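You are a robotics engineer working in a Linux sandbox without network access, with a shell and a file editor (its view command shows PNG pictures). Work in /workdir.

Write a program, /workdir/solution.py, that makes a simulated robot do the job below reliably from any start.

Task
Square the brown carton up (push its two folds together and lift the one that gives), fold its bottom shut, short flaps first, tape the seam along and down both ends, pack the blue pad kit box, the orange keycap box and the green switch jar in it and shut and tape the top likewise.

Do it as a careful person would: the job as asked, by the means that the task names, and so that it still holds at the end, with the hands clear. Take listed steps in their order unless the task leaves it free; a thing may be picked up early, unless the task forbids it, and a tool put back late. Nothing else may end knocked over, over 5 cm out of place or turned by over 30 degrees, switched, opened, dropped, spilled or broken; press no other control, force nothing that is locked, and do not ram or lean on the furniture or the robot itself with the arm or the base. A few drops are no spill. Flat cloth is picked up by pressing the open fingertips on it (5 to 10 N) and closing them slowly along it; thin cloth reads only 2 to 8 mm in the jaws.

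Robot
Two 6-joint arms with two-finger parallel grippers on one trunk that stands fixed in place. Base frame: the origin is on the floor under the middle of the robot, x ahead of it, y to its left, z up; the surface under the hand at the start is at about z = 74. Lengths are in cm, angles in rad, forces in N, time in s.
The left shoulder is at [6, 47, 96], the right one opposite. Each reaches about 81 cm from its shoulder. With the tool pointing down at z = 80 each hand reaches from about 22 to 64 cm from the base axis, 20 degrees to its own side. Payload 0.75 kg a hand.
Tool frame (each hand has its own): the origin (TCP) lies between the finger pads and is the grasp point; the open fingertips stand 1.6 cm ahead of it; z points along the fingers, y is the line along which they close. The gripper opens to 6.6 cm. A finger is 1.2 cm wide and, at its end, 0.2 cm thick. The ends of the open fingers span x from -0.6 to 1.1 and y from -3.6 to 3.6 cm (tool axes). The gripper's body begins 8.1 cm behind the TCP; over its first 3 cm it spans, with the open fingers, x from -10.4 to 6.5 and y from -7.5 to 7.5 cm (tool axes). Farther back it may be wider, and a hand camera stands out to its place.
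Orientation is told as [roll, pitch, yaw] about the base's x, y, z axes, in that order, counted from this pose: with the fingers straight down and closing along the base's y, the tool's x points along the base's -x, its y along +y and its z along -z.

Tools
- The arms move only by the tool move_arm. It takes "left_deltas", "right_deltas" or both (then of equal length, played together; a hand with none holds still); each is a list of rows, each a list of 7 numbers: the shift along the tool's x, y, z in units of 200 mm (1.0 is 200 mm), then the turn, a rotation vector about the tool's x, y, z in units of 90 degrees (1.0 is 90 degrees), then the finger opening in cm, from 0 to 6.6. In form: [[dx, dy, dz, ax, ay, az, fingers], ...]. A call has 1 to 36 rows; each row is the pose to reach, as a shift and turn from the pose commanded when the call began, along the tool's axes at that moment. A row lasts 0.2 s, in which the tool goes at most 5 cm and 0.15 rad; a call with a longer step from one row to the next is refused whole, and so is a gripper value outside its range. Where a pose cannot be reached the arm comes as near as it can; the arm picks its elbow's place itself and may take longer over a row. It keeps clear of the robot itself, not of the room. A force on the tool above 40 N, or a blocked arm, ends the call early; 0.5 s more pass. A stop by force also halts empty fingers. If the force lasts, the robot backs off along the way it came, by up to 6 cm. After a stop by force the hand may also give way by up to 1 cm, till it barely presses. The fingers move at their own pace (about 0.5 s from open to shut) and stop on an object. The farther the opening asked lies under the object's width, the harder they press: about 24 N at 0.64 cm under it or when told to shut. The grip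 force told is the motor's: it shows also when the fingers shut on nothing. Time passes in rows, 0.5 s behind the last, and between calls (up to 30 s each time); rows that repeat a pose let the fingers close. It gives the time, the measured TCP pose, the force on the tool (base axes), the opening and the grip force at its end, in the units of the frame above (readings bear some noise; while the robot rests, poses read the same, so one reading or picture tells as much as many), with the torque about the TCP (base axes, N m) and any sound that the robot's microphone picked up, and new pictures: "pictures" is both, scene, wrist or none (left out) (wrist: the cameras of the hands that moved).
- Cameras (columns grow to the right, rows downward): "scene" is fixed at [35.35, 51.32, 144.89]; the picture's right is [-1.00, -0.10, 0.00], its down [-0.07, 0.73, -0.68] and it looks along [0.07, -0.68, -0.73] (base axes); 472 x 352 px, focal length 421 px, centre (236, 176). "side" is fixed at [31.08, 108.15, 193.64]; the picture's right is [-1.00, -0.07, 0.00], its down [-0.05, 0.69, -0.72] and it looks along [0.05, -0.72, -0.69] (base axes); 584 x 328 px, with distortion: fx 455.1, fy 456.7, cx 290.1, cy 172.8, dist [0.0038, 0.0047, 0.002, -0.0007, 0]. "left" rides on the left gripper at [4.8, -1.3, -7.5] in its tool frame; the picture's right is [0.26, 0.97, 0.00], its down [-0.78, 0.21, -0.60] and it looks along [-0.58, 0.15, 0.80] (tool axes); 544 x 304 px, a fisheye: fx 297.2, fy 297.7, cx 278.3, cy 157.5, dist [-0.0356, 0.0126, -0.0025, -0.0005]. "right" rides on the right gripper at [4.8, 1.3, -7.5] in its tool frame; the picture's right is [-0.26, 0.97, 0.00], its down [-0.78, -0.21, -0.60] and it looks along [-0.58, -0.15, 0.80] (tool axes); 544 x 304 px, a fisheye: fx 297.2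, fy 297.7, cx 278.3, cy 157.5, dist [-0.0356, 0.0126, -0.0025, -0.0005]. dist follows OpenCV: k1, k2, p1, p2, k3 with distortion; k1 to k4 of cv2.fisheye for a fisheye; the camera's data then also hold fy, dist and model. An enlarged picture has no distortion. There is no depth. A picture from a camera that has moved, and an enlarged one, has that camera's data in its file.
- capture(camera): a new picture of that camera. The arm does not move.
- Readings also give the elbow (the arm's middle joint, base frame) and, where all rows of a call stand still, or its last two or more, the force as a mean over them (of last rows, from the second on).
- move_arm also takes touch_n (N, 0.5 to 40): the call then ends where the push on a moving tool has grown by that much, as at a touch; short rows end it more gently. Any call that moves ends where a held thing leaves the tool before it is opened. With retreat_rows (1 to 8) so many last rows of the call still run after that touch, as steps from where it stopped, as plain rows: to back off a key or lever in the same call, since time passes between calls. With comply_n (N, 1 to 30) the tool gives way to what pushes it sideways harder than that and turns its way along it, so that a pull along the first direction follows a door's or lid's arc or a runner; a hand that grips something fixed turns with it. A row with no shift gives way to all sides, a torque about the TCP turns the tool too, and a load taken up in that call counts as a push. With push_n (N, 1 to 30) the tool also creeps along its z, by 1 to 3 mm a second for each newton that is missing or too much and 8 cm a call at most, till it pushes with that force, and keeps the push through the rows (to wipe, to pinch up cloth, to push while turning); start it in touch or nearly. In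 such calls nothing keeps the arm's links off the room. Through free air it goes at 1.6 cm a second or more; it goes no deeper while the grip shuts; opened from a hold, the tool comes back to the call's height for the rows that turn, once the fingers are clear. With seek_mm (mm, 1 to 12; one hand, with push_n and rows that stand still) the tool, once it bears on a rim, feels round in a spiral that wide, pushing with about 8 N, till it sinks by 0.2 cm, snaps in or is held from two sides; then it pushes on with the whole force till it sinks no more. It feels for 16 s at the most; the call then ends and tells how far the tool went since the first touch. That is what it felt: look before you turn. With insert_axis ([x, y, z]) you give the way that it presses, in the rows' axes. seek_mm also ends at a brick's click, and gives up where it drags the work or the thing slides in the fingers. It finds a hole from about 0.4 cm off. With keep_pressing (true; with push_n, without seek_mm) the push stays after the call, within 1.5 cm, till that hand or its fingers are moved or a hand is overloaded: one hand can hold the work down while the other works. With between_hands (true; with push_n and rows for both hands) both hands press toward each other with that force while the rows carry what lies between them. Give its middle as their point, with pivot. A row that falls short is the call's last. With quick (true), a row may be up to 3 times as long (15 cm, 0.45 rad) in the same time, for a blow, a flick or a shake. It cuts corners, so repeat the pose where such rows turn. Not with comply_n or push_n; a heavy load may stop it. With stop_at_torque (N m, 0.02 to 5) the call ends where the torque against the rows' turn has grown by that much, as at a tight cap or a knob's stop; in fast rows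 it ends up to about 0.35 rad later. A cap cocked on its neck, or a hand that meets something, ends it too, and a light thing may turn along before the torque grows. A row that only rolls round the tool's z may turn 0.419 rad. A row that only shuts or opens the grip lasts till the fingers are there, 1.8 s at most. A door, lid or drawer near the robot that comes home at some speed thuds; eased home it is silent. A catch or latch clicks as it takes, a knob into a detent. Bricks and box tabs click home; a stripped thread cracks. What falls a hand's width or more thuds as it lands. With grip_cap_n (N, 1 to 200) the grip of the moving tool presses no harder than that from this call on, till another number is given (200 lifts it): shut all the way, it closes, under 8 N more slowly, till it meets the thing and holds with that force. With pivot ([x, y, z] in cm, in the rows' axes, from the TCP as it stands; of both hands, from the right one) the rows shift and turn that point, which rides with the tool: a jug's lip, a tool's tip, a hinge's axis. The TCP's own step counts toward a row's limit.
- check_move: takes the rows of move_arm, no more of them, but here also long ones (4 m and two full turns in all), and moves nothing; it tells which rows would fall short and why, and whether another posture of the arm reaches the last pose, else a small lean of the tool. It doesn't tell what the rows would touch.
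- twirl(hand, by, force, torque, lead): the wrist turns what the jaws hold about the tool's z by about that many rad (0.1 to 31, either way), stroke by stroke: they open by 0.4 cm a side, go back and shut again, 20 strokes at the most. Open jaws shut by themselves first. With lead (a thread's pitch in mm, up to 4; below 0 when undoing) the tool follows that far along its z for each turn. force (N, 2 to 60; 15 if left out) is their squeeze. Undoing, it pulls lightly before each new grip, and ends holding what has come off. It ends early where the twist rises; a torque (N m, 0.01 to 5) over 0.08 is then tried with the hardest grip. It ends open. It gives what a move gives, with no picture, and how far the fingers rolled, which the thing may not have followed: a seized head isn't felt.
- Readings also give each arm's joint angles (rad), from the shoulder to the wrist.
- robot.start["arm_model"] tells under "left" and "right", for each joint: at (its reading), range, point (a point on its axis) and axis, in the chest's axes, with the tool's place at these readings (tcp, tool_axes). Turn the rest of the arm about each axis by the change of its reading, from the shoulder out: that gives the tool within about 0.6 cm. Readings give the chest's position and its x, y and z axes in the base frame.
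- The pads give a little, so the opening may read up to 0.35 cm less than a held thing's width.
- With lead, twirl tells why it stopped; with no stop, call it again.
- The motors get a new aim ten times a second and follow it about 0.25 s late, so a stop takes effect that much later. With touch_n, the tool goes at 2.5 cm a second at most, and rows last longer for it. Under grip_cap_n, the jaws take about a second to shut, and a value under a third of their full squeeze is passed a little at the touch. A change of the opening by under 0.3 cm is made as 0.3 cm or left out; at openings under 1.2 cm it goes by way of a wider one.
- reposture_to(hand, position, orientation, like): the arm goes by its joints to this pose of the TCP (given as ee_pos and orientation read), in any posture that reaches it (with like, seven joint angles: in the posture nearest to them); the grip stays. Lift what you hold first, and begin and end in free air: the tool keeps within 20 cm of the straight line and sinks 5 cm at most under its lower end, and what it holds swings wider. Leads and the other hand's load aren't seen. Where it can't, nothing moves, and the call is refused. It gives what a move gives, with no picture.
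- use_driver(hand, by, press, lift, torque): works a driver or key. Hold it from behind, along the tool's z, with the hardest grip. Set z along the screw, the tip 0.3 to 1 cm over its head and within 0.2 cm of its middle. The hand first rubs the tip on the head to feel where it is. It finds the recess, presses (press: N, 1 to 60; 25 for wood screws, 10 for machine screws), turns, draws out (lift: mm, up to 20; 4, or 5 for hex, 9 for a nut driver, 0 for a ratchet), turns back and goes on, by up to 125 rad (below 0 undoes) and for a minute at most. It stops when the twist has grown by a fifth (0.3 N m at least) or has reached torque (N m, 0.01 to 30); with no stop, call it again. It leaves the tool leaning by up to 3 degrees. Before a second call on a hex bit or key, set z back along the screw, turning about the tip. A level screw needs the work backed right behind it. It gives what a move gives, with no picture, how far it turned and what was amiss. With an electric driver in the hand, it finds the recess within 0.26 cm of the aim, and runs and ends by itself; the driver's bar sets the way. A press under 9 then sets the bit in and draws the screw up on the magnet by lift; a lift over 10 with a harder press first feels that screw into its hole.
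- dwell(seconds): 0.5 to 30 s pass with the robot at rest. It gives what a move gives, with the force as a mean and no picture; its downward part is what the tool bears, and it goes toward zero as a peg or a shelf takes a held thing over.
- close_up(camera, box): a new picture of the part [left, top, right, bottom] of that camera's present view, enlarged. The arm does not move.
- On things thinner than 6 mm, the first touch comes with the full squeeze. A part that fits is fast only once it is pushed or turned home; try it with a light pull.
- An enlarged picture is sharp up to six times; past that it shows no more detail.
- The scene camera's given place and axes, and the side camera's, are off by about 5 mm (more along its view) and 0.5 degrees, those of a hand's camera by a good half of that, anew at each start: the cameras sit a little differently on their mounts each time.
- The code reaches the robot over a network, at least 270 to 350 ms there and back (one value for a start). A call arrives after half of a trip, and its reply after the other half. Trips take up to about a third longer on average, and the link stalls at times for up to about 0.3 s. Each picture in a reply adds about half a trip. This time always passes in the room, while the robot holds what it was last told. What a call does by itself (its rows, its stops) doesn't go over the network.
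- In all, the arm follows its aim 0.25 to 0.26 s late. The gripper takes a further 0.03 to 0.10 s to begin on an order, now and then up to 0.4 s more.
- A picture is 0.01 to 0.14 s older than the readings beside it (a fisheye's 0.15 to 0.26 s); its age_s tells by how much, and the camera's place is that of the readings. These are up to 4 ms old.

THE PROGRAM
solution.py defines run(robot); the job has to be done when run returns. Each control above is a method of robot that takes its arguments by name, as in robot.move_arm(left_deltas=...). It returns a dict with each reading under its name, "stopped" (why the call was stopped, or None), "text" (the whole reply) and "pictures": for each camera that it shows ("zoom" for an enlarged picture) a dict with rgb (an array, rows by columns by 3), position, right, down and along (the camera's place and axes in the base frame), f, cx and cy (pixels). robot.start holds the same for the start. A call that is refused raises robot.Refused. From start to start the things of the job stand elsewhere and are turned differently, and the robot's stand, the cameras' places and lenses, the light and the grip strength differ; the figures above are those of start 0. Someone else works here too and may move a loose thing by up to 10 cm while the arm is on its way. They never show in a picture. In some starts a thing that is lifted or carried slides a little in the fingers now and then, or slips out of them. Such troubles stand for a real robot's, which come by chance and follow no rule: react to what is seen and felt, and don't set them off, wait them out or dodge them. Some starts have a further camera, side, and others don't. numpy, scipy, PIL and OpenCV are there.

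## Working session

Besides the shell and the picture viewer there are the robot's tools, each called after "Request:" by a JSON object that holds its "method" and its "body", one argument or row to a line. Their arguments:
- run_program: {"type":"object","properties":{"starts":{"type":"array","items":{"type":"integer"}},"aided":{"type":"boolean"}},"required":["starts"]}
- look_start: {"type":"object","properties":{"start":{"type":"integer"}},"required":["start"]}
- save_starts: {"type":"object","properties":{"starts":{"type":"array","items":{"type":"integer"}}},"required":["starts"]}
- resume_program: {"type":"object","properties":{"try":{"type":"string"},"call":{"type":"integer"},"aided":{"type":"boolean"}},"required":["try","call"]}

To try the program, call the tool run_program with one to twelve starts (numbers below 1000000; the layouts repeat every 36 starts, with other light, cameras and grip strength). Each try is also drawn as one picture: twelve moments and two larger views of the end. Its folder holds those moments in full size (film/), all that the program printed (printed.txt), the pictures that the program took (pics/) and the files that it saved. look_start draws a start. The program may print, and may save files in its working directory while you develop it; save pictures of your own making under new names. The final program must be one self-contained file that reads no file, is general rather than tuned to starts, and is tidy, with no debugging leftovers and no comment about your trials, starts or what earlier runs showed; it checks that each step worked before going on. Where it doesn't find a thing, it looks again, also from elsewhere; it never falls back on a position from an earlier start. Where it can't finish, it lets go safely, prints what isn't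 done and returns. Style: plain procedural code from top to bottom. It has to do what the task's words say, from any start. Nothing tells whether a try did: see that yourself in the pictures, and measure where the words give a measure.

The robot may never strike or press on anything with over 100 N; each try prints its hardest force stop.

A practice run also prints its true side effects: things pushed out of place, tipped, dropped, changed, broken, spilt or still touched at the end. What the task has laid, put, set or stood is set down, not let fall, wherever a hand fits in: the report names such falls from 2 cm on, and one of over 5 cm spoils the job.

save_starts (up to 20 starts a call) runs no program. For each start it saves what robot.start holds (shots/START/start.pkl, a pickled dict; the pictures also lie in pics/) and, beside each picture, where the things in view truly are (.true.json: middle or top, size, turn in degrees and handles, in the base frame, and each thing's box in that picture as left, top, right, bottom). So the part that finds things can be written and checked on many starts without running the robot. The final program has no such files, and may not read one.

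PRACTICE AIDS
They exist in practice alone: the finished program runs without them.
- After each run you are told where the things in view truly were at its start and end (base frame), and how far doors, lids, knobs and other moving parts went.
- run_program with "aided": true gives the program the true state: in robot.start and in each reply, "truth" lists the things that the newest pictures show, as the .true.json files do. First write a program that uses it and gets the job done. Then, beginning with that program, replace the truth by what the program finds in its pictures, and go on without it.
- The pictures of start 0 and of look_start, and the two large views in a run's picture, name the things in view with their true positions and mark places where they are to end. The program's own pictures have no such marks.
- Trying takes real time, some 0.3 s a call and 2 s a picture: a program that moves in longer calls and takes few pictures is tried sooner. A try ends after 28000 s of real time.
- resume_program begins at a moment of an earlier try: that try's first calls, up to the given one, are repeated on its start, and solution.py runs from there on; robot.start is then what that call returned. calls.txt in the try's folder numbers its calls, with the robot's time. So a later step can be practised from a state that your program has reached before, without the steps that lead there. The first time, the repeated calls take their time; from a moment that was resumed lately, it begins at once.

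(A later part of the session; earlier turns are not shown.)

```bash
cd /workdir; ls; wc -l src/*; cat src/a_motion.py
```

```text
__pycache__
build.py
calib.py
dev.py
dry.py
last.sh
lg.sh
lib.py
mont.py
pics
rect.py
runs
scan.py
search.py
search2.py
search3.py
shots
solution.py
src
start0
t1.py
topview.py
v
  247 src/a_motion.py
   85 src/b_truth.py
  575 src/c_job.py
   52 src/d_main.py
   60 src/devhead.py
   21 src/t_probe.py
   12 src/t_x.py
 1052 total
import cv2
import numpy as np
from scipy.optimize import least_squares
from scipy.spatial.transform import Rotation as Rot

TABLE = 74.0
OPEN = 6.6
HANDS = ('left', 'right')
SIDE = {'left': 1, 'right': -1}
UP = np.array([0.0, 0.0, 1.0])
DOWN_AXES = np.diag([-1.0, 1.0, -1.0])
LAG = np.array([0.0045, 0.007, 0.008, 0.0, 0.002, 0.0])
LOW = np.array([-3.05, -1.815, 0.035, -3.05, 0.0, -3.05])
HIGH = np.array([3.05, 1.22, 3.1, 3.05, 2.2, 3.05])
REACH = 58.5
S = {}


class Failed(Exception):
    """A step that could not be done."""


# ---------------------------------------------------------------- geometry

def vec(*a):
    return np.array(a, float)


def unit(v):
    v = np.asarray(v, float)
    return v / np.linalg.norm(v)


def at(p, z):
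    return vec(p[0], p[1], z)


def sin(deg):
    return np.sin(np.radians(deg))


def cos(deg):
    return np.cos(np.radians(deg))


def tan(deg):
    return np.tan(np.radians(deg))


def way(deg):
    return vec(cos(deg), sin(deg), 0)


def heading(v):
    return np.degrees(np.arctan2(v[1], v[0]))


def wrap(deg, period=360):
    return (deg + period / 2) % period - period / 2


def turn(axis, deg):
    return Rot.from_rotvec(unit(axis) * np.radians(deg)).as_matrix()


def axes(z, x):
    z = unit(z)
    y = unit(np.cross(z, x))
    return np.column_stack([np.cross(y, z), y, z])


def tip(p, r, g=None, y=0.0):
    """The way point that puts the fingers' end, y across from their middle, at p."""
    return p - r @ vec(0.4, y, 1.6), r, g


def blend(a, b, t):
    return a[0] + t * (b[0] - a[0]), a[1] @ Rot.from_rotvec(t * Rot.from_matrix(a[1].T @ b[1]).as_rotvec()).as_matrix()


def gap(a, b):
    return np.linalg.norm(a[0] - b[0]), Rot.from_matrix(a[1].T @ b[1]).magnitude()


# ---------------------------------------------------------------- arms

def shoulder(hand):
    return vec(6, 47 * SIDE[hand], 96)


def forward(hand, q):
    """The tool's pose at these angles of waist, shoulder, elbow, forearm, wrist and tool."""
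    base = Rot.from_euler('Z', -SIDE[hand] * q[0])
    fore = base * Rot.from_euler('Y', q[1] + q[2] - np.pi / 2)
    m = (fore * Rot.from_euler('XYX', [-SIDE[hand] * q[3], q[4], -SIDE[hand] * q[5]])).as_matrix()
    upper = (base * Rot.from_euler('Y', q[1] + 0.196)).apply(vec(0, 0, 30.58))
    return shoulder(hand) + upper + fore.apply(vec(30, 0, 0)) + 20 * m[:, 0], np.column_stack([-m[:, 2], m[:, 1], m[:, 0]])


def stretch(hand, p, r):
    return np.linalg.norm(p - 20 * r[:, 2] - shoulder(hand))


def joints(hand, p, r):
    w = p - 20 * r[:, 2] - shoulder(hand)
    az = np.arctan2(w[1], w[0])
    a, b = 30.58, 30.0
    d = min(np.linalg.norm(w), a + b - 1e-3)
    lean = np.pi / 2 - np.arcsin(unit(w)[2]) - np.arccos((a * a + d * d - b * b) / (2 * a * d))
    bend = np.pi - np.arccos((a * a + b * b - d * d) / (2 * a * b))
    fore = Rot.from_euler('ZY', [az, lean + bend - np.pi / 2]).as_matrix()
    q = Rot.from_matrix(fore.T @ np.column_stack([r[:, 2], r[:, 1], -r[:, 0]])).as_euler('XYX')
    return vec(-SIDE[hand] * az, lean - 0.196, bend + 0.196, -SIDE[hand] * q[0], q[1], -SIDE[hand] * q[2])


def reachable(hand, p, r, margin=0.1):
    q = joints(hand, p, r)
    return stretch(hand, p, r) <= REACH and bool(np.all((q > LOW + margin) & (q < HIGH - margin)))


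def within_reach(hand, p, r):
    """The pose, leant toward the arm's shoulder as far as it has to be."""
    axis = np.cross(UP, shoulder(hand) - p)
    return next((p, turn(axis, lean) @ r) for lean in range(0, 41, 2) if stretch(hand, p, turn(axis, lean) @ r) < REACH or lean == 40)


def pose(hand):
    reply = S['reply']
    return vec(*reply[hand + '_ee_pos']), Rot.from_euler('xyz', reply[hand + '_orientation']).as_matrix() @ DOWN_AXES


def opening(hand):
    return S['reply'][hand + '_opening']


def lead(hand, p, r):
    """The command that brings the soft arm to this pose: each joint is led by the lag of its friction."""
    q = joints(hand, p, r)
    S['sense'][hand] = np.clip(S['sense'][hand] + (q - joints(hand, *S['aim'][hand])) / 0.003, -1, 1)
    S['aim'][hand] = (p, r)
    a, b = forward(hand, q), forward(hand, q + LAG * S['sense'][hand] + S['bias'][hand])
    S['cmd'][hand] = (p + b[0] - a[0], b[1] @ a[1].T @ r)
    return S['cmd'][hand]


def move(left=None, right=None, step=3.0, spin=0.11, **options):
    """Plays way points (position, axes, opening; None keeps a value) in step; tells why it stopped, if it did."""
    paths = {h: p if isinstance(p, list) else [p] for h, p in zip(HANDS, (left, right)) if p is not None}
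    rows = {h: [] for h in paths}
    last = {h: (*S['aim'][h], S['grip'][h]) for h in paths}
    for i in range(max(map(len, paths.values()))):
        goal = {}
        for h, path in paths.items():
            point = (*path[min(i, len(path) - 1)], None)
            goal[h] = tuple(last[h][k] if point[k] is None else point[k] for k in range(3))
        gaps = np.max([gap(last[h], goal[h]) for h in paths], axis=0)
        n = int(max(1, np.ceil(gaps[0] / step - 1e-6), np.ceil(gaps[1] / spin - 1e-6)))
        for h in paths:
            rows[h] += [(*blend(last[h], goal[h], k / n), goal[h][2]) for k in range(1, n + 1)]
        last = goal
    for i in range(0, max(map(len, rows.values())), 36):
        deltas = {h + '_deltas': [] for h in paths}
        for h in paths:
            p0, r0 = S['cmd'][h]
            for p, r, S['grip'][h] in rows[h][i:i + 36]:
                p, r = lead(h, p, r)
                row = np.r_[r0.T @ (p - p0) / 20, Rot.from_matrix(r0.T @ r).as_rotvec() / (np.pi / 2), S['grip'][h]]
                deltas[h + '_deltas'].append(row.tolist())
        reply = S['reply'] = S['robot'].move_arm(**deltas, **options)
        if reply['stopped'] or 'out of reach' in reply['text']:
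            for h in paths:
                S['aim'][h], S['sense'][h] = pose(h), np.zeros(6)
                lead(h, *pose(h))
            return reply['stopped'] or 'out of reach'
    return None


def shifted(hand, by, g=None):
    p, r = S['aim'][hand]
    return p + by, r, g


def fingers(g, hands, **options):
    move(**{h: [(None, None, g)] * 2 for h in hands}, **options)


def wait(seconds):
    while seconds > 0:
        S['reply'] = S['robot'].dwell(seconds=float(np.clip(seconds, 0.5, 30)))
        seconds -= 30


def swing(hand, p, r, g=None):
    """A path through free air on which the joints turn evenly."""
    a, b = joints(hand, *S['aim'][hand]), joints(hand, p, r)
    return [(*forward(hand, a + t * (b - a)), g) for t in np.linspace(0, 1, 7)[1:]]


def travel(**goals):
    return move(**{h: swing(h, *goal) for h, goal in goals.items()}, step=4, spin=0.13)


def reposture(hand, p, r):
    """Goes by the joints; afterwards the commanded pose is known exactly."""
    q = joints(hand, p, r)
    S['reply'] = S['robot'].reposture_to(hand=hand, position=p.tolist(), like=np.insert(q, 2, 0).tolist(),
                                         orientation=Rot.from_matrix(r @ DOWN_AXES).as_euler('xyz').tolist())
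    S['cmd'][hand] = S['aim'][hand] = (p, r)
    S['sense'][hand] = np.zeros(6)
    S['bias'][hand] = vec(0, 0.003, -0.003, 0, 0, 0)


def settle(hands=HANDS):
    """In free air: trims each arm's sag until it rests where it is aimed."""
    for _ in range(3):
        off = [h for h in hands if gap(pose(h), S['aim'][h])[0] > 0.15]
        if not off:
            return
        for h in off:
            miss = np.clip(joints(h, *S['aim'][h]) - joints(h, *pose(h)), -0.015, 0.015) * vec(1, 1, 1, 0, 1, 0)
            back = miss * S['sense'][h] < 0
            S['bias'][h] = np.clip(S['bias'][h] + np.where(back, 0.5, 0.9) * miss, -0.04, 0.04)
            S['sense'][h] = np.where(back & (abs(miss) > 0.002), np.sign(miss), S['sense'][h])
        move(**{h: (None, None) for h in off})


def held_up(hand):
    """How far the hand is kept above its aim."""
    return pose(hand)[0][2] - S['aim'][hand][0][2]


def bear_down(hands, press, most=3.5):
    """Lowers the hands in small steps until they no longer follow and are kept up by press; tells whether they are."""
    lag = dict.fromkeys(hands, 0.5)
    for _ in range(int(most / 0.25)):
        before = {h: pose(h)[0][2] for h in hands if held_up(h) - lag[h] < press}
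        if not before or move(**{h: shifted(h, -0.25 * UP) for h in before}):
            return True
        lag.update({h: held_up(h) for h in before if before[h] - pose(h)[0][2] > 0.13})
    return False


def begin(robot):
    S.update(robot=robot, reply=robot.start, cmd={}, aim={}, grip={}, sense={}, bias={})
    for h in HANDS:
        S['grip'][h] = float(np.clip(opening(h), 0, OPEN))
        reposture(h, pose(h)[0], DOWN_AXES)
```

```bash
cd /workdir; cat src/c_job.py
```

```text
# ---------------------------------------------------------------- the things

LENGTH, WIDTH, WALL, FLAP, BOARD = 22.0, 15.0, 10.1, 7.7, 0.35
ITEMS = {'blue pad kit box': (13.0, 5.4, 3.8), 'orange keycap box': (12.0, 4.8, 2.6), 'green switch jar': (5.0, 5.0, 4.5)}
PACK_PITCH = 16
GUN_GRIP, GUN_ROLL, GUN_ROLLER, GUN_STOP = vec(-5.3, -1.75, 0), vec(3.55, 0.9, 0), vec(14.1, -5.0, 0), 28.0


def work_place(end):
    """Where the carton stands while that end is shut: its middle, its seam's direction and the height of its top."""
    if end in DEV: return (*DEV[end], TABLE + WALL + (FLAP + BOARD if end == 'bottom' else 0.8))  #dev
    if end == 'bottom':
        return vec(max(35, S['edge'] + 7.5), -6, TABLE), way(-14), TABLE + FLAP + WALL + BOARD
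    return vec(max(34.5, S['edge'] + 7.5), -1, TABLE), way(-14), TABLE + WALL + 2 * BOARD + 0.1


def rest(*hands):
    for h in hands:
        p, r = S['aim'][h]
        if p[2] < 103:
            move(**{h: (at(p, 104), r)})
    goals = {h: (vec(27, 30 * SIDE[h] - 3, 108), axes(-UP, way(150 * SIDE[h])), OPEN) for h in hands}
    travel(**goals)
    for h in hands:
        reposture(h, *goals[h][:2])


# ---------------------------------------------------------------- the three things to pack

def item_grasp(name, p, along, pitches=(PACK_PITCH,)):
    """The most natural pose of the left hand that takes the thing across its width, leaning along its length."""
    length, width, height = ITEMS[name]
    natural = heading(shoulder('left') - p)
    ways = [heading(along), heading(along) + 180] if length > width else natural + np.arange(0, 360, 30)
    for pitch in pitches:
        for az in sorted(ways, key=lambda a: abs(wrap(a - natural))):
            r = axes(-UP - tan(pitch) * way(az), way(az))
            tcp = tip(at(p, TABLE + max(height - 2.3, 0.7)) - (1.3 if length > width else 0.2) * pitch / PACK_PITCH * way(az), r)[0]
            if reachable('left', tcp, r) and reachable('left', tcp + 7 * UP, r):
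                return tcp, r
    return None


def take_item(name, pitches=(PACK_PITCH,)):
    p, along = find_item(name)
    tcp, r = item_grasp(name, p, along, pitches)
    travel(left=(*within_reach('left', at(tcp, 97), r), OPEN))
    move(left=(tcp + 8 * UP, r))
    settle(['left'])
    move(left=(tcp, r), step=1.5)
    fingers(0, ['left'], grip_cap_n=12)
    move(left=(tcp + 8 * UP, r), step=2)
    st('took ' + name, ['left'])  #dev
    return p, along, tcp, r


def outline(c, u, a0, a1, b0, b1):
    n = np.cross(UP, u)
    return np.array([(c + a * u + b * n)[:2] for a, b in ((a0, b0), (a1, b0), (a1, b1), (a0, b1))])


def item_outline(name, p, along, more=0.0):
    a, b = ITEMS[name][0] / 2, ITEMS[name][1] / 2 + more
    return outline(p, along, -a, a, -b, b)


def clearance(shapes):
    """A map, two cells to the cm, of the distance from these outlines (below zero inside them)."""
    free = np.ones((200, 300), np.uint8)
    for shape in shapes:
        cv2.fillConvexPoly(free, cv2.convexHull(np.round((shape + (0, 75))[:, ::-1] * 2).astype(np.int32)), 0)
    return (cv2.distanceTransform(free, cv2.DIST_L2, 5) - cv2.distanceTransform(1 - free, cv2.DIST_L2, 5)) / 2


def least(field, shape):
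    t = np.linspace(0, 1, 8)[:, None, None]
    cells = np.round((shape * t + np.roll(shape, 1, 0) * (1 - t) + (0, 75)).reshape(-1, 2) * 2).astype(int)
    return field[np.clip(cells[:, 0], 0, 199), np.clip(cells[:, 1], 0, 299)].min()


def work_room(c, u, goal):
    """The outlines that the carton and the hands will sweep."""
    right = way(-90)
    zones = [np.vstack([outline(c, u, -11.5, 26.5, -13, 13), outline(goal, right, -11.5, 26.5, -13, 13)]),
             outline(goal, right, -17, 26, -13.5, 13.5), outline(goal, right, -26.5, 0, -6.5, 0.5)]
    for place, f, _ in map(work_place, ('bottom', 'top')):
        zones += [outline(place, f, -15, 19, -10, 10), outline(place, f, -3.5, 3.5, 0, 23)]
    return zones


def clear_room(c, u, goal):
    """Sets aside the things that are in the carton's way or too far off to be packed from where they are."""
    needed = clearance(work_room(c, u, goal))
    for name in list(ITEMS) * 2:
        places = {n: find_item(n) for n in ITEMS}
        p, along = places[name]
        now = least(needed, item_outline(name, p, along)) if item_grasp(name, p, along) else -99
        if now > 0.5:
            continue
        taken = clearance([item_outline(n, *places[n], 0.5) for n in ITEMS if n != name] + clutter() + [outline(c, u, -11, 26, -13, 13)])
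        spots = []
        for x in np.arange(24, 60, 1.0):
            for y in np.arange(8, 44, 1.0):
                for az in (0, 45, 90, 135):
                    q = vec(x, y, TABLE)
                    room = least(taken, item_outline(name, q, way(az), 1.0))
                    if room > 1:
                        free = least(needed, item_outline(name, q, way(az)))
                        far = max(np.linalg.norm((q - shoulder('left'))[:2]) - 53, 0)
                        spots.append((min(free, 2) + 0.5 * min(room, 2.5) - 0.3 * far - 0.02 * np.linalg.norm(q - p), free, q, way(az)))
        spots.sort(key=lambda s: -s[0])
        spot = next((s for s in spots if item_grasp(name, s[2], s[3])), None)
        log('aside', name, p, round(now, 1), spot)  #dev
        if spot is None or spot[1] < now + 0.5:
            continue
        p, along, tcp, r = take_item(name, (0, 10, -10, 20, -20, 30, -30, 40, -40))
        turns = [turn(UP, heading(spot[3]) - heading(along) + k) for k in range(0, 360, 180 if ITEMS[name][0] > ITEMS[name][1] else 30)]
        ends = [(spot[2] + m @ (tcp - p), m @ r) for m in turns]
        tcp, r = min(ends, key=lambda e: abs(joints('left', *e)[5]) + 10 * (not reachable('left', e[0] + 8 * UP, e[1])))
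        travel(left=(tcp + 8 * UP, r))
        settle(['left'])
        move(left=(tcp - 0.1 * UP, r), step=1.2)
        fingers(OPEN, ['left'], grip_cap_n=200)
        move(left=(tcp + 10 * UP, r))


def pack(name, c, f):
    """Lowers the thing across the carton onto its floor, the hand leaning so that it clears the walls."""
    l = np.cross(UP, f)
    length, width, height = ITEMS[name]
    end = {'blue pad kit box': -1, 'orange keycap box': 1}.get(name, 0)
    p, _, tcp, r = take_item(name)
    inside = r.T @ (at(p, TABLE) - tcp)
    m = turn(l, -17 * end) @ axes(-UP - tan(PACK_PITCH) * l, l)
    foot = at(c, TABLE + 2 * BOARD) + (end * (3.6 + width / 2) * f + width / 2 * sin(17) * UP if end else -2 * l - BOARD * UP)

    def carry(height):
        return within_reach('left', foot + height * UP - m @ inside, m)

    move(left=within_reach('left', at(tcp, 98), r))
    travel(left=carry(20))
    settle(['left'])
    move(left=[carry(h) for h in (15, 10, 5, 1.5)], step=1.5)
    st('in', ['left'])  #dev
    move(left=carry(-0.2), step=0.6)
    st('down', ['left']); note('down', True, 16)  #dev
    fingers(min(OPEN, width + 1.2), ['left'], grip_cap_n=200)
    move(left=[shifted('left', 3 * UP - end * f), carry(10), carry(19)], step=2)
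    note('left in', True, 16); log({k: (t['centre'], t['yaw']) for k, t in things().items() if k in ITEMS})  #dev


# ---------------------------------------------------------------- squaring the carton

def squaring_place(gun, nose):
    """Where the flat carton has to lie so that the right hand, leaning at its fold, keeps off the tape gun."""
    roll, handle = (gun + turn(UP, heading(nose)) @ p for p in (GUN_ROLL, vec(-10, -0.75, 0)))
    x = max(np.clip(roll[0] - 5.5, 35, 39), S['edge'] + 9)
    return vec(x, max(-9, roll[1] + (38 if roll[0] > 40 else 46), min(handle[1] + 42, -2)), TABLE)


def drag(c, u, goal):
    """Slides the flat carton under the fingertips of both hands until it lies square before the robot at goal."""
    spots = {'left': vec(-7, -8, 0), 'right': vec(20, -5, 0)}
    hands = {}
    for h in HANDS:
        out = at(c + turn(UP, heading(u)) @ spots[h] - shoulder(h), 0)
        lean = np.clip(3 * (np.linalg.norm(out) - 50), 0, 24)
        hands[h] = axes(tan(lean) * unit(out) - UP, SIDE[h] * np.cross(out, UP))
    yaw = wrap(-90 - heading(u))

    def touch(t, z):
        return {h: tip(at(c + t * (goal - c) + turn(UP, heading(u) + t * yaw) @ spots[h], z[h]), hands[h], 0) for h in HANDS}

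    travel(**touch(0, dict.fromkeys(HANDS, TABLE + 7)))
    settle()
    move(**touch(0, dict.fromkeys(HANDS, TABLE + 2.3)), step=0.8)
    bear_down(HANDS, 0.35)
    st('press')  #dev
    z = {h: (S['aim'][h][0] + hands[h] @ vec(0.4, 0, 1.6))[2] for h in HANDS}
    path = [touch(t, z) for t in (0.25, 0.5, 0.75, 1)]
    move(**{h: [p[h] for p in path] for h in HANDS}, step=1)
    move(**{h: shifted(h, 8 * UP) for h in HANDS})


def square(c, u, angle, fork):
    """The left hand stops the left fold; the right pushes the right fold against it, lifts it and bends it past square."""
    n = np.cross(UP, u)
    left_fold, hinge = c - 3 * n - LENGTH / 2 * u, c - 3 * n + LENGTH / 2 * u
    flat, lift = angle < 12, dict.fromkeys(HANDS, 0.0)
    right = axes(-tan(29 if flat else 35) * u - UP, -n)

    def stop(push, height=0.0, lean=32):
        return tip(left_fold + push * u + (height + lift['left']) * UP, axes(tan(lean) * u - UP, -n), 0)

    def corner(p):
        if flat:
            return tip(p + lift['right'] * UP, right, fork, np.sign(right[2, 1]) * (fork / 2 + 0.2))
        return tip(p - 1.5 * u - 0.9 * UP, right, 4.5)

    def arc(deg, push=0.0, press=0.0):
        return corner(hinge + ((WIDTH - press) * cos(deg) - push) * u + (BOARD + (WIDTH - press) * sin(deg)) * UP)

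    def edge(out, height=0.0):
        return corner(hinge + (WIDTH + out) * u + (height + fork / 2 + 0.2) * UP)

    if flat:
        travel(left=stop(-2, 7), right=edge(2, 7))
        settle()
        move(left=stop(-2, 1.6), right=edge(2, 1.6), step=0.8)
        bear_down(HANDS, 0.2)
        table = {h: pose(h)[0][2] for h in HANDS}
        lift.update(left=table['left'] - stop(0)[0][2], right=table['right'] - edge(0)[0][2])
        log('lift', np.round(list(lift.values()), 2).tolist())  #dev
        low = dict.fromkeys(HANDS, 0.15)
        move(left=stop(-2, 0.8), right=edge(2, 0.8))
        for out in (1.9, 1.6, 1.2, 0.8, 0.3, -0.3):
            move(left=stop(-out, low['left']), right=edge(out, low['right']), step=0.5)
            log('   hover', [round(float(pose(h)[0][2] - table[h]), 2) for h in HANDS], [round(float(held_up(h)), 2) for h in HANDS])  #dev
            for h in HANDS:
                hover = pose(h)[0][2] - table[h]
                low[h] += 0.15 if hover < 0.03 and out > 0.5 else min(0.14 - hover, 0)
        st('in')  #dev
        move(left=[stop(p, low['left'] - 0.1) for p in (0.7, 1.1, 1.4, 1.7)], step=0.3,
             right=[edge(-0.9, low['right']), edge(-1.3, 1.7), edge(-1.9, 1.7), edge(-2.5, 1.7)])
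        st('pop'); note('pop')  #dev
        steps = [(14, 2.2), (22, 1.7), (35, 1.0), (50, 0.5), (70, 0.3), (84, 0.2), (90, 0.1)]
    else:
        travel(left=stop(-2, 7), right=(arc(angle, -6)[0] + 3 * UP, right, 4.5))
        settle()
        move(left=stop(-2, 1.6), right=arc(angle, -5, -0.8), step=0.8)
        bear_down(['left'], 0.2)
        lift['left'] = pose('left')[0][2] - stop(0)[0][2]
        move(left=stop(0, -0.15), right=arc(angle, 0, -0.8), step=0.8)
        steps = [(a, 0.3) for a in np.linspace(angle, 90, 6)[1:]]
    move(left=[stop(min(p, 1.5), -0.2, np.clip(a - 10, 32, 43)) for a, p in steps],
         right=[arc(a, p, a / 200 if flat else -0.6) for a, p in steps], step=0.7)
    st('90'); note('90')  #dev
    held = bear_down(['right'], 0.35, 2.5)
    press = arc(90)[0][2] - S['aim']['right'][0][2]
    st('pressed', ['right']); log('press', round(press, 2), held)  #dev
    if held and not DEV.get('skip'):
        move(right=arc(95, 0, press), step=0.7)
        move(left=[stop(-6, 3, 43), stop(-16, 18, 43)])
        move(right=[arc(a, 0, press) for a in range(100, 133, 4)], step=1)
        st('132', ['right']); note('132')  #dev
        wait(15)
        move(right=[arc(a, 0, press - 0.6) for a in range(126, 85, -6)], step=1.2)
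        move(right=[shifted('right', 0.5 * u + 0.5 * UP, 4), shifted('right', 3 * u + 4 * UP)], step=1)
    else:
        move(right=[(*arc(a)[:2], 4.5) for a in (80, 65, 50, 35)] + [(*arc(35, -6)[:2], 4.5)], step=1.5)
        move(left=stop(-6, 8, 43), right=shifted('right', 10 * UP))


def stand_up(c, u, angle):
    """Takes the lying tube by its upper wall and stands it bottom up on the work place."""
    w = np.cross(UP, u)
    r = axes(w, u)
    middle = c + 7.5 * cos(angle) * u + (BOARD + 7.5 * sin(angle)) * UP
    edge = c + 15 * cos(angle) * u + (BOARD * 1.5 + 15 * sin(angle)) * UP - (WALL / 2 + FLAP) * w
    travel(right=(at(c, 101) - 5 * w + 12 * u, axes(-UP, u - w), 5))
    dipped = turn(-u, 14) @ r
    move(right=[(edge - 3.5 * w + 6 * UP, dipped), (edge - 3.5 * w + 0.8 * UP, dipped), (edge + 1.5 * w, dipped)])
    move(right=[(edge + 5.5 * w, r), (edge + 8.6 * w, r)], step=1.5)
    fingers(0, ['right'])
    st('pinch', ['right'])  #dev
    place, f, _ = work_place('bottom')
    via, yaw = vec(34, -10, TABLE), wrap(heading(-f) - heading(u))

    def carry(p, height, pitch, spin=0.0):
        m = turn(UP, spin) @ turn(-u, pitch)
        return at(p, TABLE + height) + m @ (edge + 8.6 * w - middle), m @ r

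    path = [carry(middle + t * (via - middle), h, a) for t, h, a in ((0, 9.9, 0), (0.4, 13.9, 15), (0.8, 15.9, 35), (1, 16.4, 55), (1, 16.2, 75), (1, 15.4, 90))]
    move(right=path + [carry(via + t * (place - via), 15.4, 90, t * yaw) for t in (0.33, 0.66, 1)], step=2)
    move(right=carry(place, WALL / 2 + FLAP - 0.3, 90, yaw), step=0.7)
    fingers(3, ['right'])
    move(right=shifted('right', 13 * UP))


# ---------------------------------------------------------------- flaps

def flap_pose(hand, c, f, top, long, angle, radius, g, lean, back, rise=0.0):
    """The hand's pose that has its outer fingertip on a flap, leaning outward and toward the shoulder; and the flap's own way."""
    inward = -SIDE[hand] * np.cross(UP, f) if long else SIDE[hand] * f
    x = -f if long else SIDE[hand] * np.cross(UP, f)
    hinge = at(c, top - BOARD * (1 if long else 2)) - (WIDTH if long else LENGTH) / 2 * inward
    along, out = sin(angle) * inward + cos(angle) * UP, sin(angle) * UP - cos(angle) * inward
    for more in range(0, 21, 2):
        r = axes(tan(lean) * inward - tan(back + more) * x - UP, x)
        p = tip(hinge + radius * along + BOARD * out + rise * UP, r, g, -np.sign(r[:, 1] @ inward) * g / 2)
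        if stretch(hand, *p[:2]) < REACH:
            break
    return p, along


def both(step):
    return step if isinstance(step, dict) else dict.fromkeys(HANDS, step)


def flap_moves(place, steps, step=1.0):
    return move(**{h: [flap_pose(h, *place, *both(s)[h])[0] for s in steps] for h in both(steps[0])}, step=step)


def flap_approach(place, first):
    travel(**{h: flap_pose(h, *place, *s, 4)[0] for h, s in both(first).items()})
    settle()
    flap_moves(place, [first], 1.5)


def flap_push(place, steps):
    """Pushes flaps through these steps, making up for what each arm trails; tells whether they went freely."""
    trail = {h: np.zeros(3) for h in HANDS}
    for step in map(both, steps):
        goals = {h: flap_pose(h, *place, *s) for h, s in step.items()}
        stopped = move(**{h: (p - trail[h], r, g) for h, ((p, r, g), _) in goals.items()}, step=0.7)
        st([s[0] for s in step.values()], step); note('  ') if DEV.get('flaps') else None  #dev
        if stopped or any(opening(h) > s[2] + 0.8 or held_up(h) > 3 for h, s in step.items()):
            return False
        for h, ((p, _, _), along) in goals.items():
            miss = trail[h] + 0.8 * (pose(h)[0] - p)
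            miss -= (miss @ along) * along
            trail[h] = miss * min(1, 2.2 / max(np.linalg.norm(miss), 1e-6))
    return True


def flap_leave():
    move(**{h: [(*pose(h), 4.5), (at(pose(h)[0], 104), None)] for h in HANDS}, step=1.5)


def fold_shorts(c, f, top, bend, seconds):
    """Folds the short flaps in and creases them, bent past flat, so that they stay down."""
    place = (c, f, top, False)
    flap_approach(place, (-20, 6.5, 5, 6, 24))
    if not flap_push(place, [(5, 6.5, 4, 14, 24), (18, 6.4, 4, 17, 23), (32, 6.3, 4, 20, 22), (52, 6.1, 4, 26, 16),
                             (72, 5.8, 4, 30, 10), (86, 5.4, 3.5, 30, 8), (90, 4.5, 0, 22, 8)]):
        return flap_leave()
    flap_moves(place, [(125, 4.3, 0, 12, 5), (bend, 4.3, 0, 10, 4)])
    st('over'); note('over', True, 18)  #dev
    wait(seconds)
    flap_moves(place, [(120, 4.3, 0, 12, 5), (90, 4.5, 0, 12, 8), (60, 5, 0, 12, 14), (60, 5, 0, 12, 26, 8)], 2)


LONG_STEPS = [(5, 6.5, 4.5, 30, 0), (18, 6.4, 4.5, 33, 0), (30, 6.3, 4.2, 38, 0), (44, 6.2, 3.8, 45, 0),
              (58, 6, 3, 50, 0), (75, 5.3, 0, 46, 0), (93, 4.8, 0, 42, 0)]
LONG_RELEASE = [(70, 5.3, 0, 42, 0), (45, 5.5, 0, 42, 0), (30, 6, 0, 42, 0, 5)]


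def fold_longs(c, f, top):
    """Folds and creases both long flaps at once."""
    place = (c, f, top, True)
    flap_approach(place, (-18, 6.5, 4.5, 28, 0))
    if not flap_push(place, LONG_STEPS):
        return flap_leave()
    note('longs', True, 18)  #dev
    wait(3)
    flap_moves(place, LONG_RELEASE, 1.5)


def fold_longs_in_turn(c, f, top):
    """The left hand, astride its long flap, keeps the near short flap down while the right folds the other; then it folds its own."""
    place = (c - 5 * f, f, top, True)
    flap_approach(place, {'left': (-50, 7.5, OPEN, 12, 5), 'right': (-51, 6.5, 4.5, 28, 0)})
    astride = (0, -1.4, 5.8, 10, 5)
    steps = [{'left': (-55, 5, OPEN, 12, 5), 'right': (-33, 6.5, 4.5, 28, 0)}, {'left': (-65, 2.3, OPEN, 12, 5), 'right': (-22, 6.5, 4.5, 28, 0)},
             {'left': astride, 'right': (-12, 6.5, 4.5, 28, 0)}] + [{'left': astride, 'right': s} for s in LONG_STEPS[:-1] + [(94, 4, 0, 42, 0)]]
    if not flap_push(place, steps):
        return flap_leave()
    note('first', True, 18)  #dev
    flap_moves(place, [{'left': s} for s in ((-70, 2, OPEN, 12, 5), (-40, 7, OPEN, 15, 5), (-35, 6.5, 4.5, 28, 0))], 1.5)
    if not flap_push(place, [{'left': s} for s in [(-12, 6.5, 4.5, 28, 0)] + LONG_STEPS]):
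        return flap_leave()
    note('longs', True, 18)  #dev
    wait(3)
    flap_moves(place, LONG_RELEASE, 1.5)


def spread_longs(c, f, top):
    """Hooks the long flaps from inside and bends them outward to make room for the hand."""
    def hooks(angle, radius, rise=0.0):
        poses = {h: flap_pose(h, c, f, top, True, angle, radius, -OPEN, 8, 8, rise)[0] for h in HANDS}
        return {h: (p, r, OPEN) for h, (p, r, _) in poses.items()}

    travel(**hooks(22, 6, 5))
    settle()
    path = [hooks(*s) for s in ((22, 6), (0, 5.6), (-25, 5.3), (-50, 5), (-78, 4.8))]
    move(**{h: [p[h] for p in path] for h in HANDS}, step=1)
    st('spread'); note('spread', True, 18)  #dev
    path = [hooks(*s) for s in ((-50, 5), (-20, 5.5), (-20, 5.5, 8))]
    move(**{h: [p[h] for p in path] for h in HANDS}, step=1.5)


# ---------------------------------------------------------------- taping

def gun_path(c, nose):
    """From the lying gun's handle up to where it hangs in the fingers, swung nose down against the hand."""
    tcp = at(c, TABLE + 2.9) + turn(UP, heading(nose)) @ GUN_GRIP
    options = sorted(((yaw, roll) for yaw in range(-6, 7, 2) for roll in range(-6, 7, 2)), key=np.linalg.norm)
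    for yaw, roll in options:
        r = turn(UP, yaw) @ turn(nose, roll) @ axes(-UP, nose)
        path = [(at(tcp + 5 * (a / 62) ** 2 * nose, TABLE + 20.85 * sin(a + 8)), r) for a in (0, 15, 30, 45, 62)]
        path.append((path[-1][0] + 4 * UP, r))
        rolls = [joints('right', *p)[5] for p in path + [(tcp + 9 * UP, r)]]
        if np.ptp(rolls) < 1 and np.abs(rolls).max() < HIGH[5] - 0.06:
            return path
    raise Failed('the tape gun is out of reach')


def gun_pose(c, f, top, a, h, lean):
    """The right hand's pose that has the roller a along the seam and h over it, the gun leaning toward the robot."""
    l = np.cross(UP, f)
    roller, gun = S['gun']
    r = turn(l, -lean) @ np.column_stack([-UP, f, -l]) @ gun.T
    return at(c, top + h) + a * f - r @ roller, r


def take_gun():
    c, nose = find_gun()
    path = gun_path(c, nose)
    travel(right=(path[0][0] + 9 * UP, path[0][1], 5))
    settle(['right'])
    move(right=path[0], step=1.5)
    fingers(0, ['right'], grip_cap_n=10)
    st('gun', ['right'])  #dev
    move(right=path[1:], step=1.5)
    fingers(0, ['right'], grip_cap_n=200)
    st('gun up', ['right']); zoom('gunup', path[-1][0] - 8 * UP, 22)  #dev
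    gun = axes(vec(cos(GUN_STOP), 0, -sin(GUN_STOP)), vec(sin(GUN_STOP), 0, cos(GUN_STOP))).T
    S['gun'] = (gun @ (GUN_ROLLER - GUN_GRIP), gun)
    return path


def return_gun(path):
    travel(right=(path[-1][0] + 5 * UP, path[-1][1]))
    move(right=path[-1])
    fingers(0, ['right'], grip_cap_n=10)
    move(right=path[-2::-1], step=1.2)
    fingers(5, ['right'], grip_cap_n=200)
    move(right=shifted('right', 9 * UP))
    log(things(('right', 'side')).get('red tape gun'))  #dev


def hold_seam(c, f, top):
    """The left hand's open fingers press both long flaps shut near the robot."""
    r = axes(tan(25) * f - UP, -f)
    spot = at(c, top) + max(-6.5, (S['edge'] + 2 - c[0]) / f[0]) * f
    travel(left=tip(spot + 9 * UP, r, OPEN))
    settle(['left'])
    move(left=[tip(spot + 5 * UP, r, OPEN), tip(spot + UP, r, OPEN), tip(spot - 0.6 * UP, r, 4)], step=1)
    move(left=tip(spot - 1.5 * UP, r, 4), step=0.5)


def roll(place, steps, step):
    return move(right=[gun_pose(*place, *s) for s in steps], step=step, spin=0.05)


def tape(c, f, top):
    """One strip: up the far wall, along the seam and down the near wall."""
    l, place = np.cross(UP, f), (c, f, top)
    p, r = gun_pose(*place, 15.5, 2.5, 18)
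    move(right=shifted('right', 5 * UP))
    travel(right=(at(p - 26 * l - 3 * f, 106), r))
    move(right=[(p - 14 * l, r), (p, r)])
    for _ in range(2):
        settle(['right'])
        sight_gun(*place)
        roll(place, [(15, 1.5, 18)], 1)
    gun_note('hover', c, f, top, True); mark('hover')  #dev
    roll(place, [(15, -7.5, 12)], 2)
    roll(place, [(8.8, -7.5, 12)], 0.6)
    gun_note('wall', c, f, top)  #dev
    roll(place, [(8.8, -1, 12), (10, 0.6, 12), (10.3, 1.5, 12), (10, -0.8, 12), (8.5, -1.0, 10)], 0.25)
    gun_note('on', c, f, top)  #dev
    sight_gun(*place, True)
    roll(place, [(2.5, -1.0, 10)], 0.5)
    gun_note('mid', c, f, top); mark('mid')  #dev
    side = axes(tan(10) * f - l - UP, -f)
    spot = at(c, top) + 2 * f + 6 * l
    move(left=[shifted('left', 3.5 * UP), tip(spot - 8 * f + 2 * l + 4 * UP, side), tip(spot + l + 3 * UP, side, 0),
               tip(spot + UP, side), tip(spot - 1.5 * UP + 0.5 * l, side)], step=1.5)
    roll(place, [(-10, -1.0, 10)], 0.5)
    gun_note('end', c, f, top)  #dev
    roll(place, [(-12.2, -1.0, 12), (-13.5, -0.6, 14)], 0.25)
    roll(place, [(-14.5, 0.5, 25), (-14.5, 0.5, 60), (-14, -1, 60)], 0.7)
    gun_note('tilt', c, f, top)  #dev
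    roll(place, [(-11, -0.8, 60), (-8.6, 0.3, 60), (-8.6, 1.0, 60), (-8.6, -6.5, 60)], 0.25)
    gun_note('near', c, f, top)  #dev
    roll(place, [(-15, -5.5, 58), (-15.5, 0, 45), (-11, 6, 25), (-6, 6, 10)], 1)
    move(left=shifted('left', 3 * l + 8 * UP))
    gun_note('off', c, f, top); mark('taped')  #dev
    p, r = gun_pose(*place, -2, 6, 10)
    move(right=[(p - 4 * l, r), (at(p - 26 * l + 12 * f, 108), r)])


def close_end(place, bend, seconds, spread):
    _, f, top = place
    c, f = find_standing(f)
    for _ in range(1):
        fold_shorts(c, f, top, bend, seconds)
        note('shorts'); mark('shorts')  #dev
        c, f = find_standing(f)
        if min(flaps('left', 'right')) > 70:
            break
    need(min(flaps('left', 'right')) > 70, 'shorts')
    c, f = find_standing(f)
    (fold_longs_in_turn if spread else fold_longs)(c, f, top)
    note('released'); mark('longs')  #dev
    need(min(flaps('front', 'back')) > 40, 'longs')
    tape_end(f, top)


def tape_end(f, top):
    c, f = find_standing(f)
    rest('right')
    hold_seam(c, f, top)
    st('hold', ['left']); note('hold', True, 18); mark('hold')  #dev
    c, f = find_standing(f)
    path = take_gun()
    tape(c, f, top)
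    return_gun(path)
    rest(*HANDS)
    note('closed', True, 14); mark('closed')  #dev


def flip(c, f):
    """Takes the carton between the fingertips of both hands by its long walls and turns it over."""
    grip = FLAP + 2.8
    height = WALL + FLAP + BOARD - grip
    place, g, _ = work_place('top')
    via = vec(max(38, place[0]), -4, TABLE)

    def hands(p, z, f, out, roll):
        l = np.cross(UP, f)
        return {h: tip(at(p, TABLE + z) + SIDE[h] * (WIDTH / 2 + BOARD + out) * l, turn(l, roll + FLIP_ROLL[h]) @ axes(-SIDE[h] * l, -f), 2.2) for h in HANDS}

    def play(steps, step):
        path = [hands(*s) for s in steps]
        return move(**{h: [p[h] for p in path] for h in HANDS}, step=step, spin=0.09)

    travel(**hands(c, 22, f, 4, 0))
    play([(c, grip, f, 2.5, 0)], 2)
    settle()
    play([(c, grip, f, -1.2, 0)], 0.5)
    st('squeeze'); note('squeeze', True)  #dev
    play([(c, grip + 2, f, -1.2, 0)] + [(via, 18, way(-12), -1.2, a) for a in range(0, 181, 30)] + [(place, height + 4, g, -1.2, 180)], 1.5)
    st('turned'); note('turned', True)  #dev
    play([(place, height - 0.3, g, -1.2, 180)], 0.8)
    play([(place, height, g, 2.5, 180), (place, 24, g, 4, 180)], 2)


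FLIP_ROLL = {'left': 10, 'right': 35}


def clutter():
    return [np.array([[0, 33], [99, 33], [99, 70], [0, 70]]), np.array([[0, -70], [S['edge'], -70], [S['edge'], 70], [0, 70]])]


def gun_truth(c, f, top):  #dev
    g = things().get('red tape gun'); l = np.cross(UP, f)  #dev
    F = np.column_stack([f, l, UP]); gc = F.T @ (vec(*g['centre']) - at(c, top)); d = F.T @ (vec(*g['handles'][0]) - vec(*g['centre']))  #dev
    le = np.degrees(np.arctan2(-d[0], d[2])) - 10.6; side = np.degrees(np.arcsin(d[1] / 9.35))  #dev
    R = turn((1, 0, 0), -side) @ turn((0, 1, 0), -le) @ np.array([[0, 1, 0], [0, 0, -1], [-1, 0, 0.]])  #dev
    return le, side, gc + R @ GUN_ROLLER, F @ R, F  #dev
def sight_gun(c, f, top, loaded=False):  #dev
    le, side, ro, R, F = gun_truth(c, f, top); p, r = pose('right')  #dev
    log('   sight lean', round(le, 1), 'side', round(side, 1), 'roller', ro)  #dev
    if loaded: m = turn(f, -side); S['gun'] = (r.T @ (m @ r @ S['gun'][0]), r.T @ m @ r @ S['gun'][1]); S['gun'] = (S['gun'][0] + r.T @ F[:, 1] * (ro[1] - F[:, 1] @ (p + r @ S['gun'][0] - c)), S['gun'][1])  #dev
    else: S['gun'] = (r.T @ (at(c, top) + F @ ro - p), r.T @ R)  #dev
def gun_note(name, c, f, top, pic=False):  #dev
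    st(name, ['right'])  #dev
    try: le, side, ro, R, F = gun_truth(c, f, top); log('   lean', round(le, 1), 'side', round(side, 1), 'roller', ro)  #dev
    except Exception: pass  #dev
    note(name, DEV.get('pics'), 20)  #dev
    if pic: shot(name, 'left')  #dev
```

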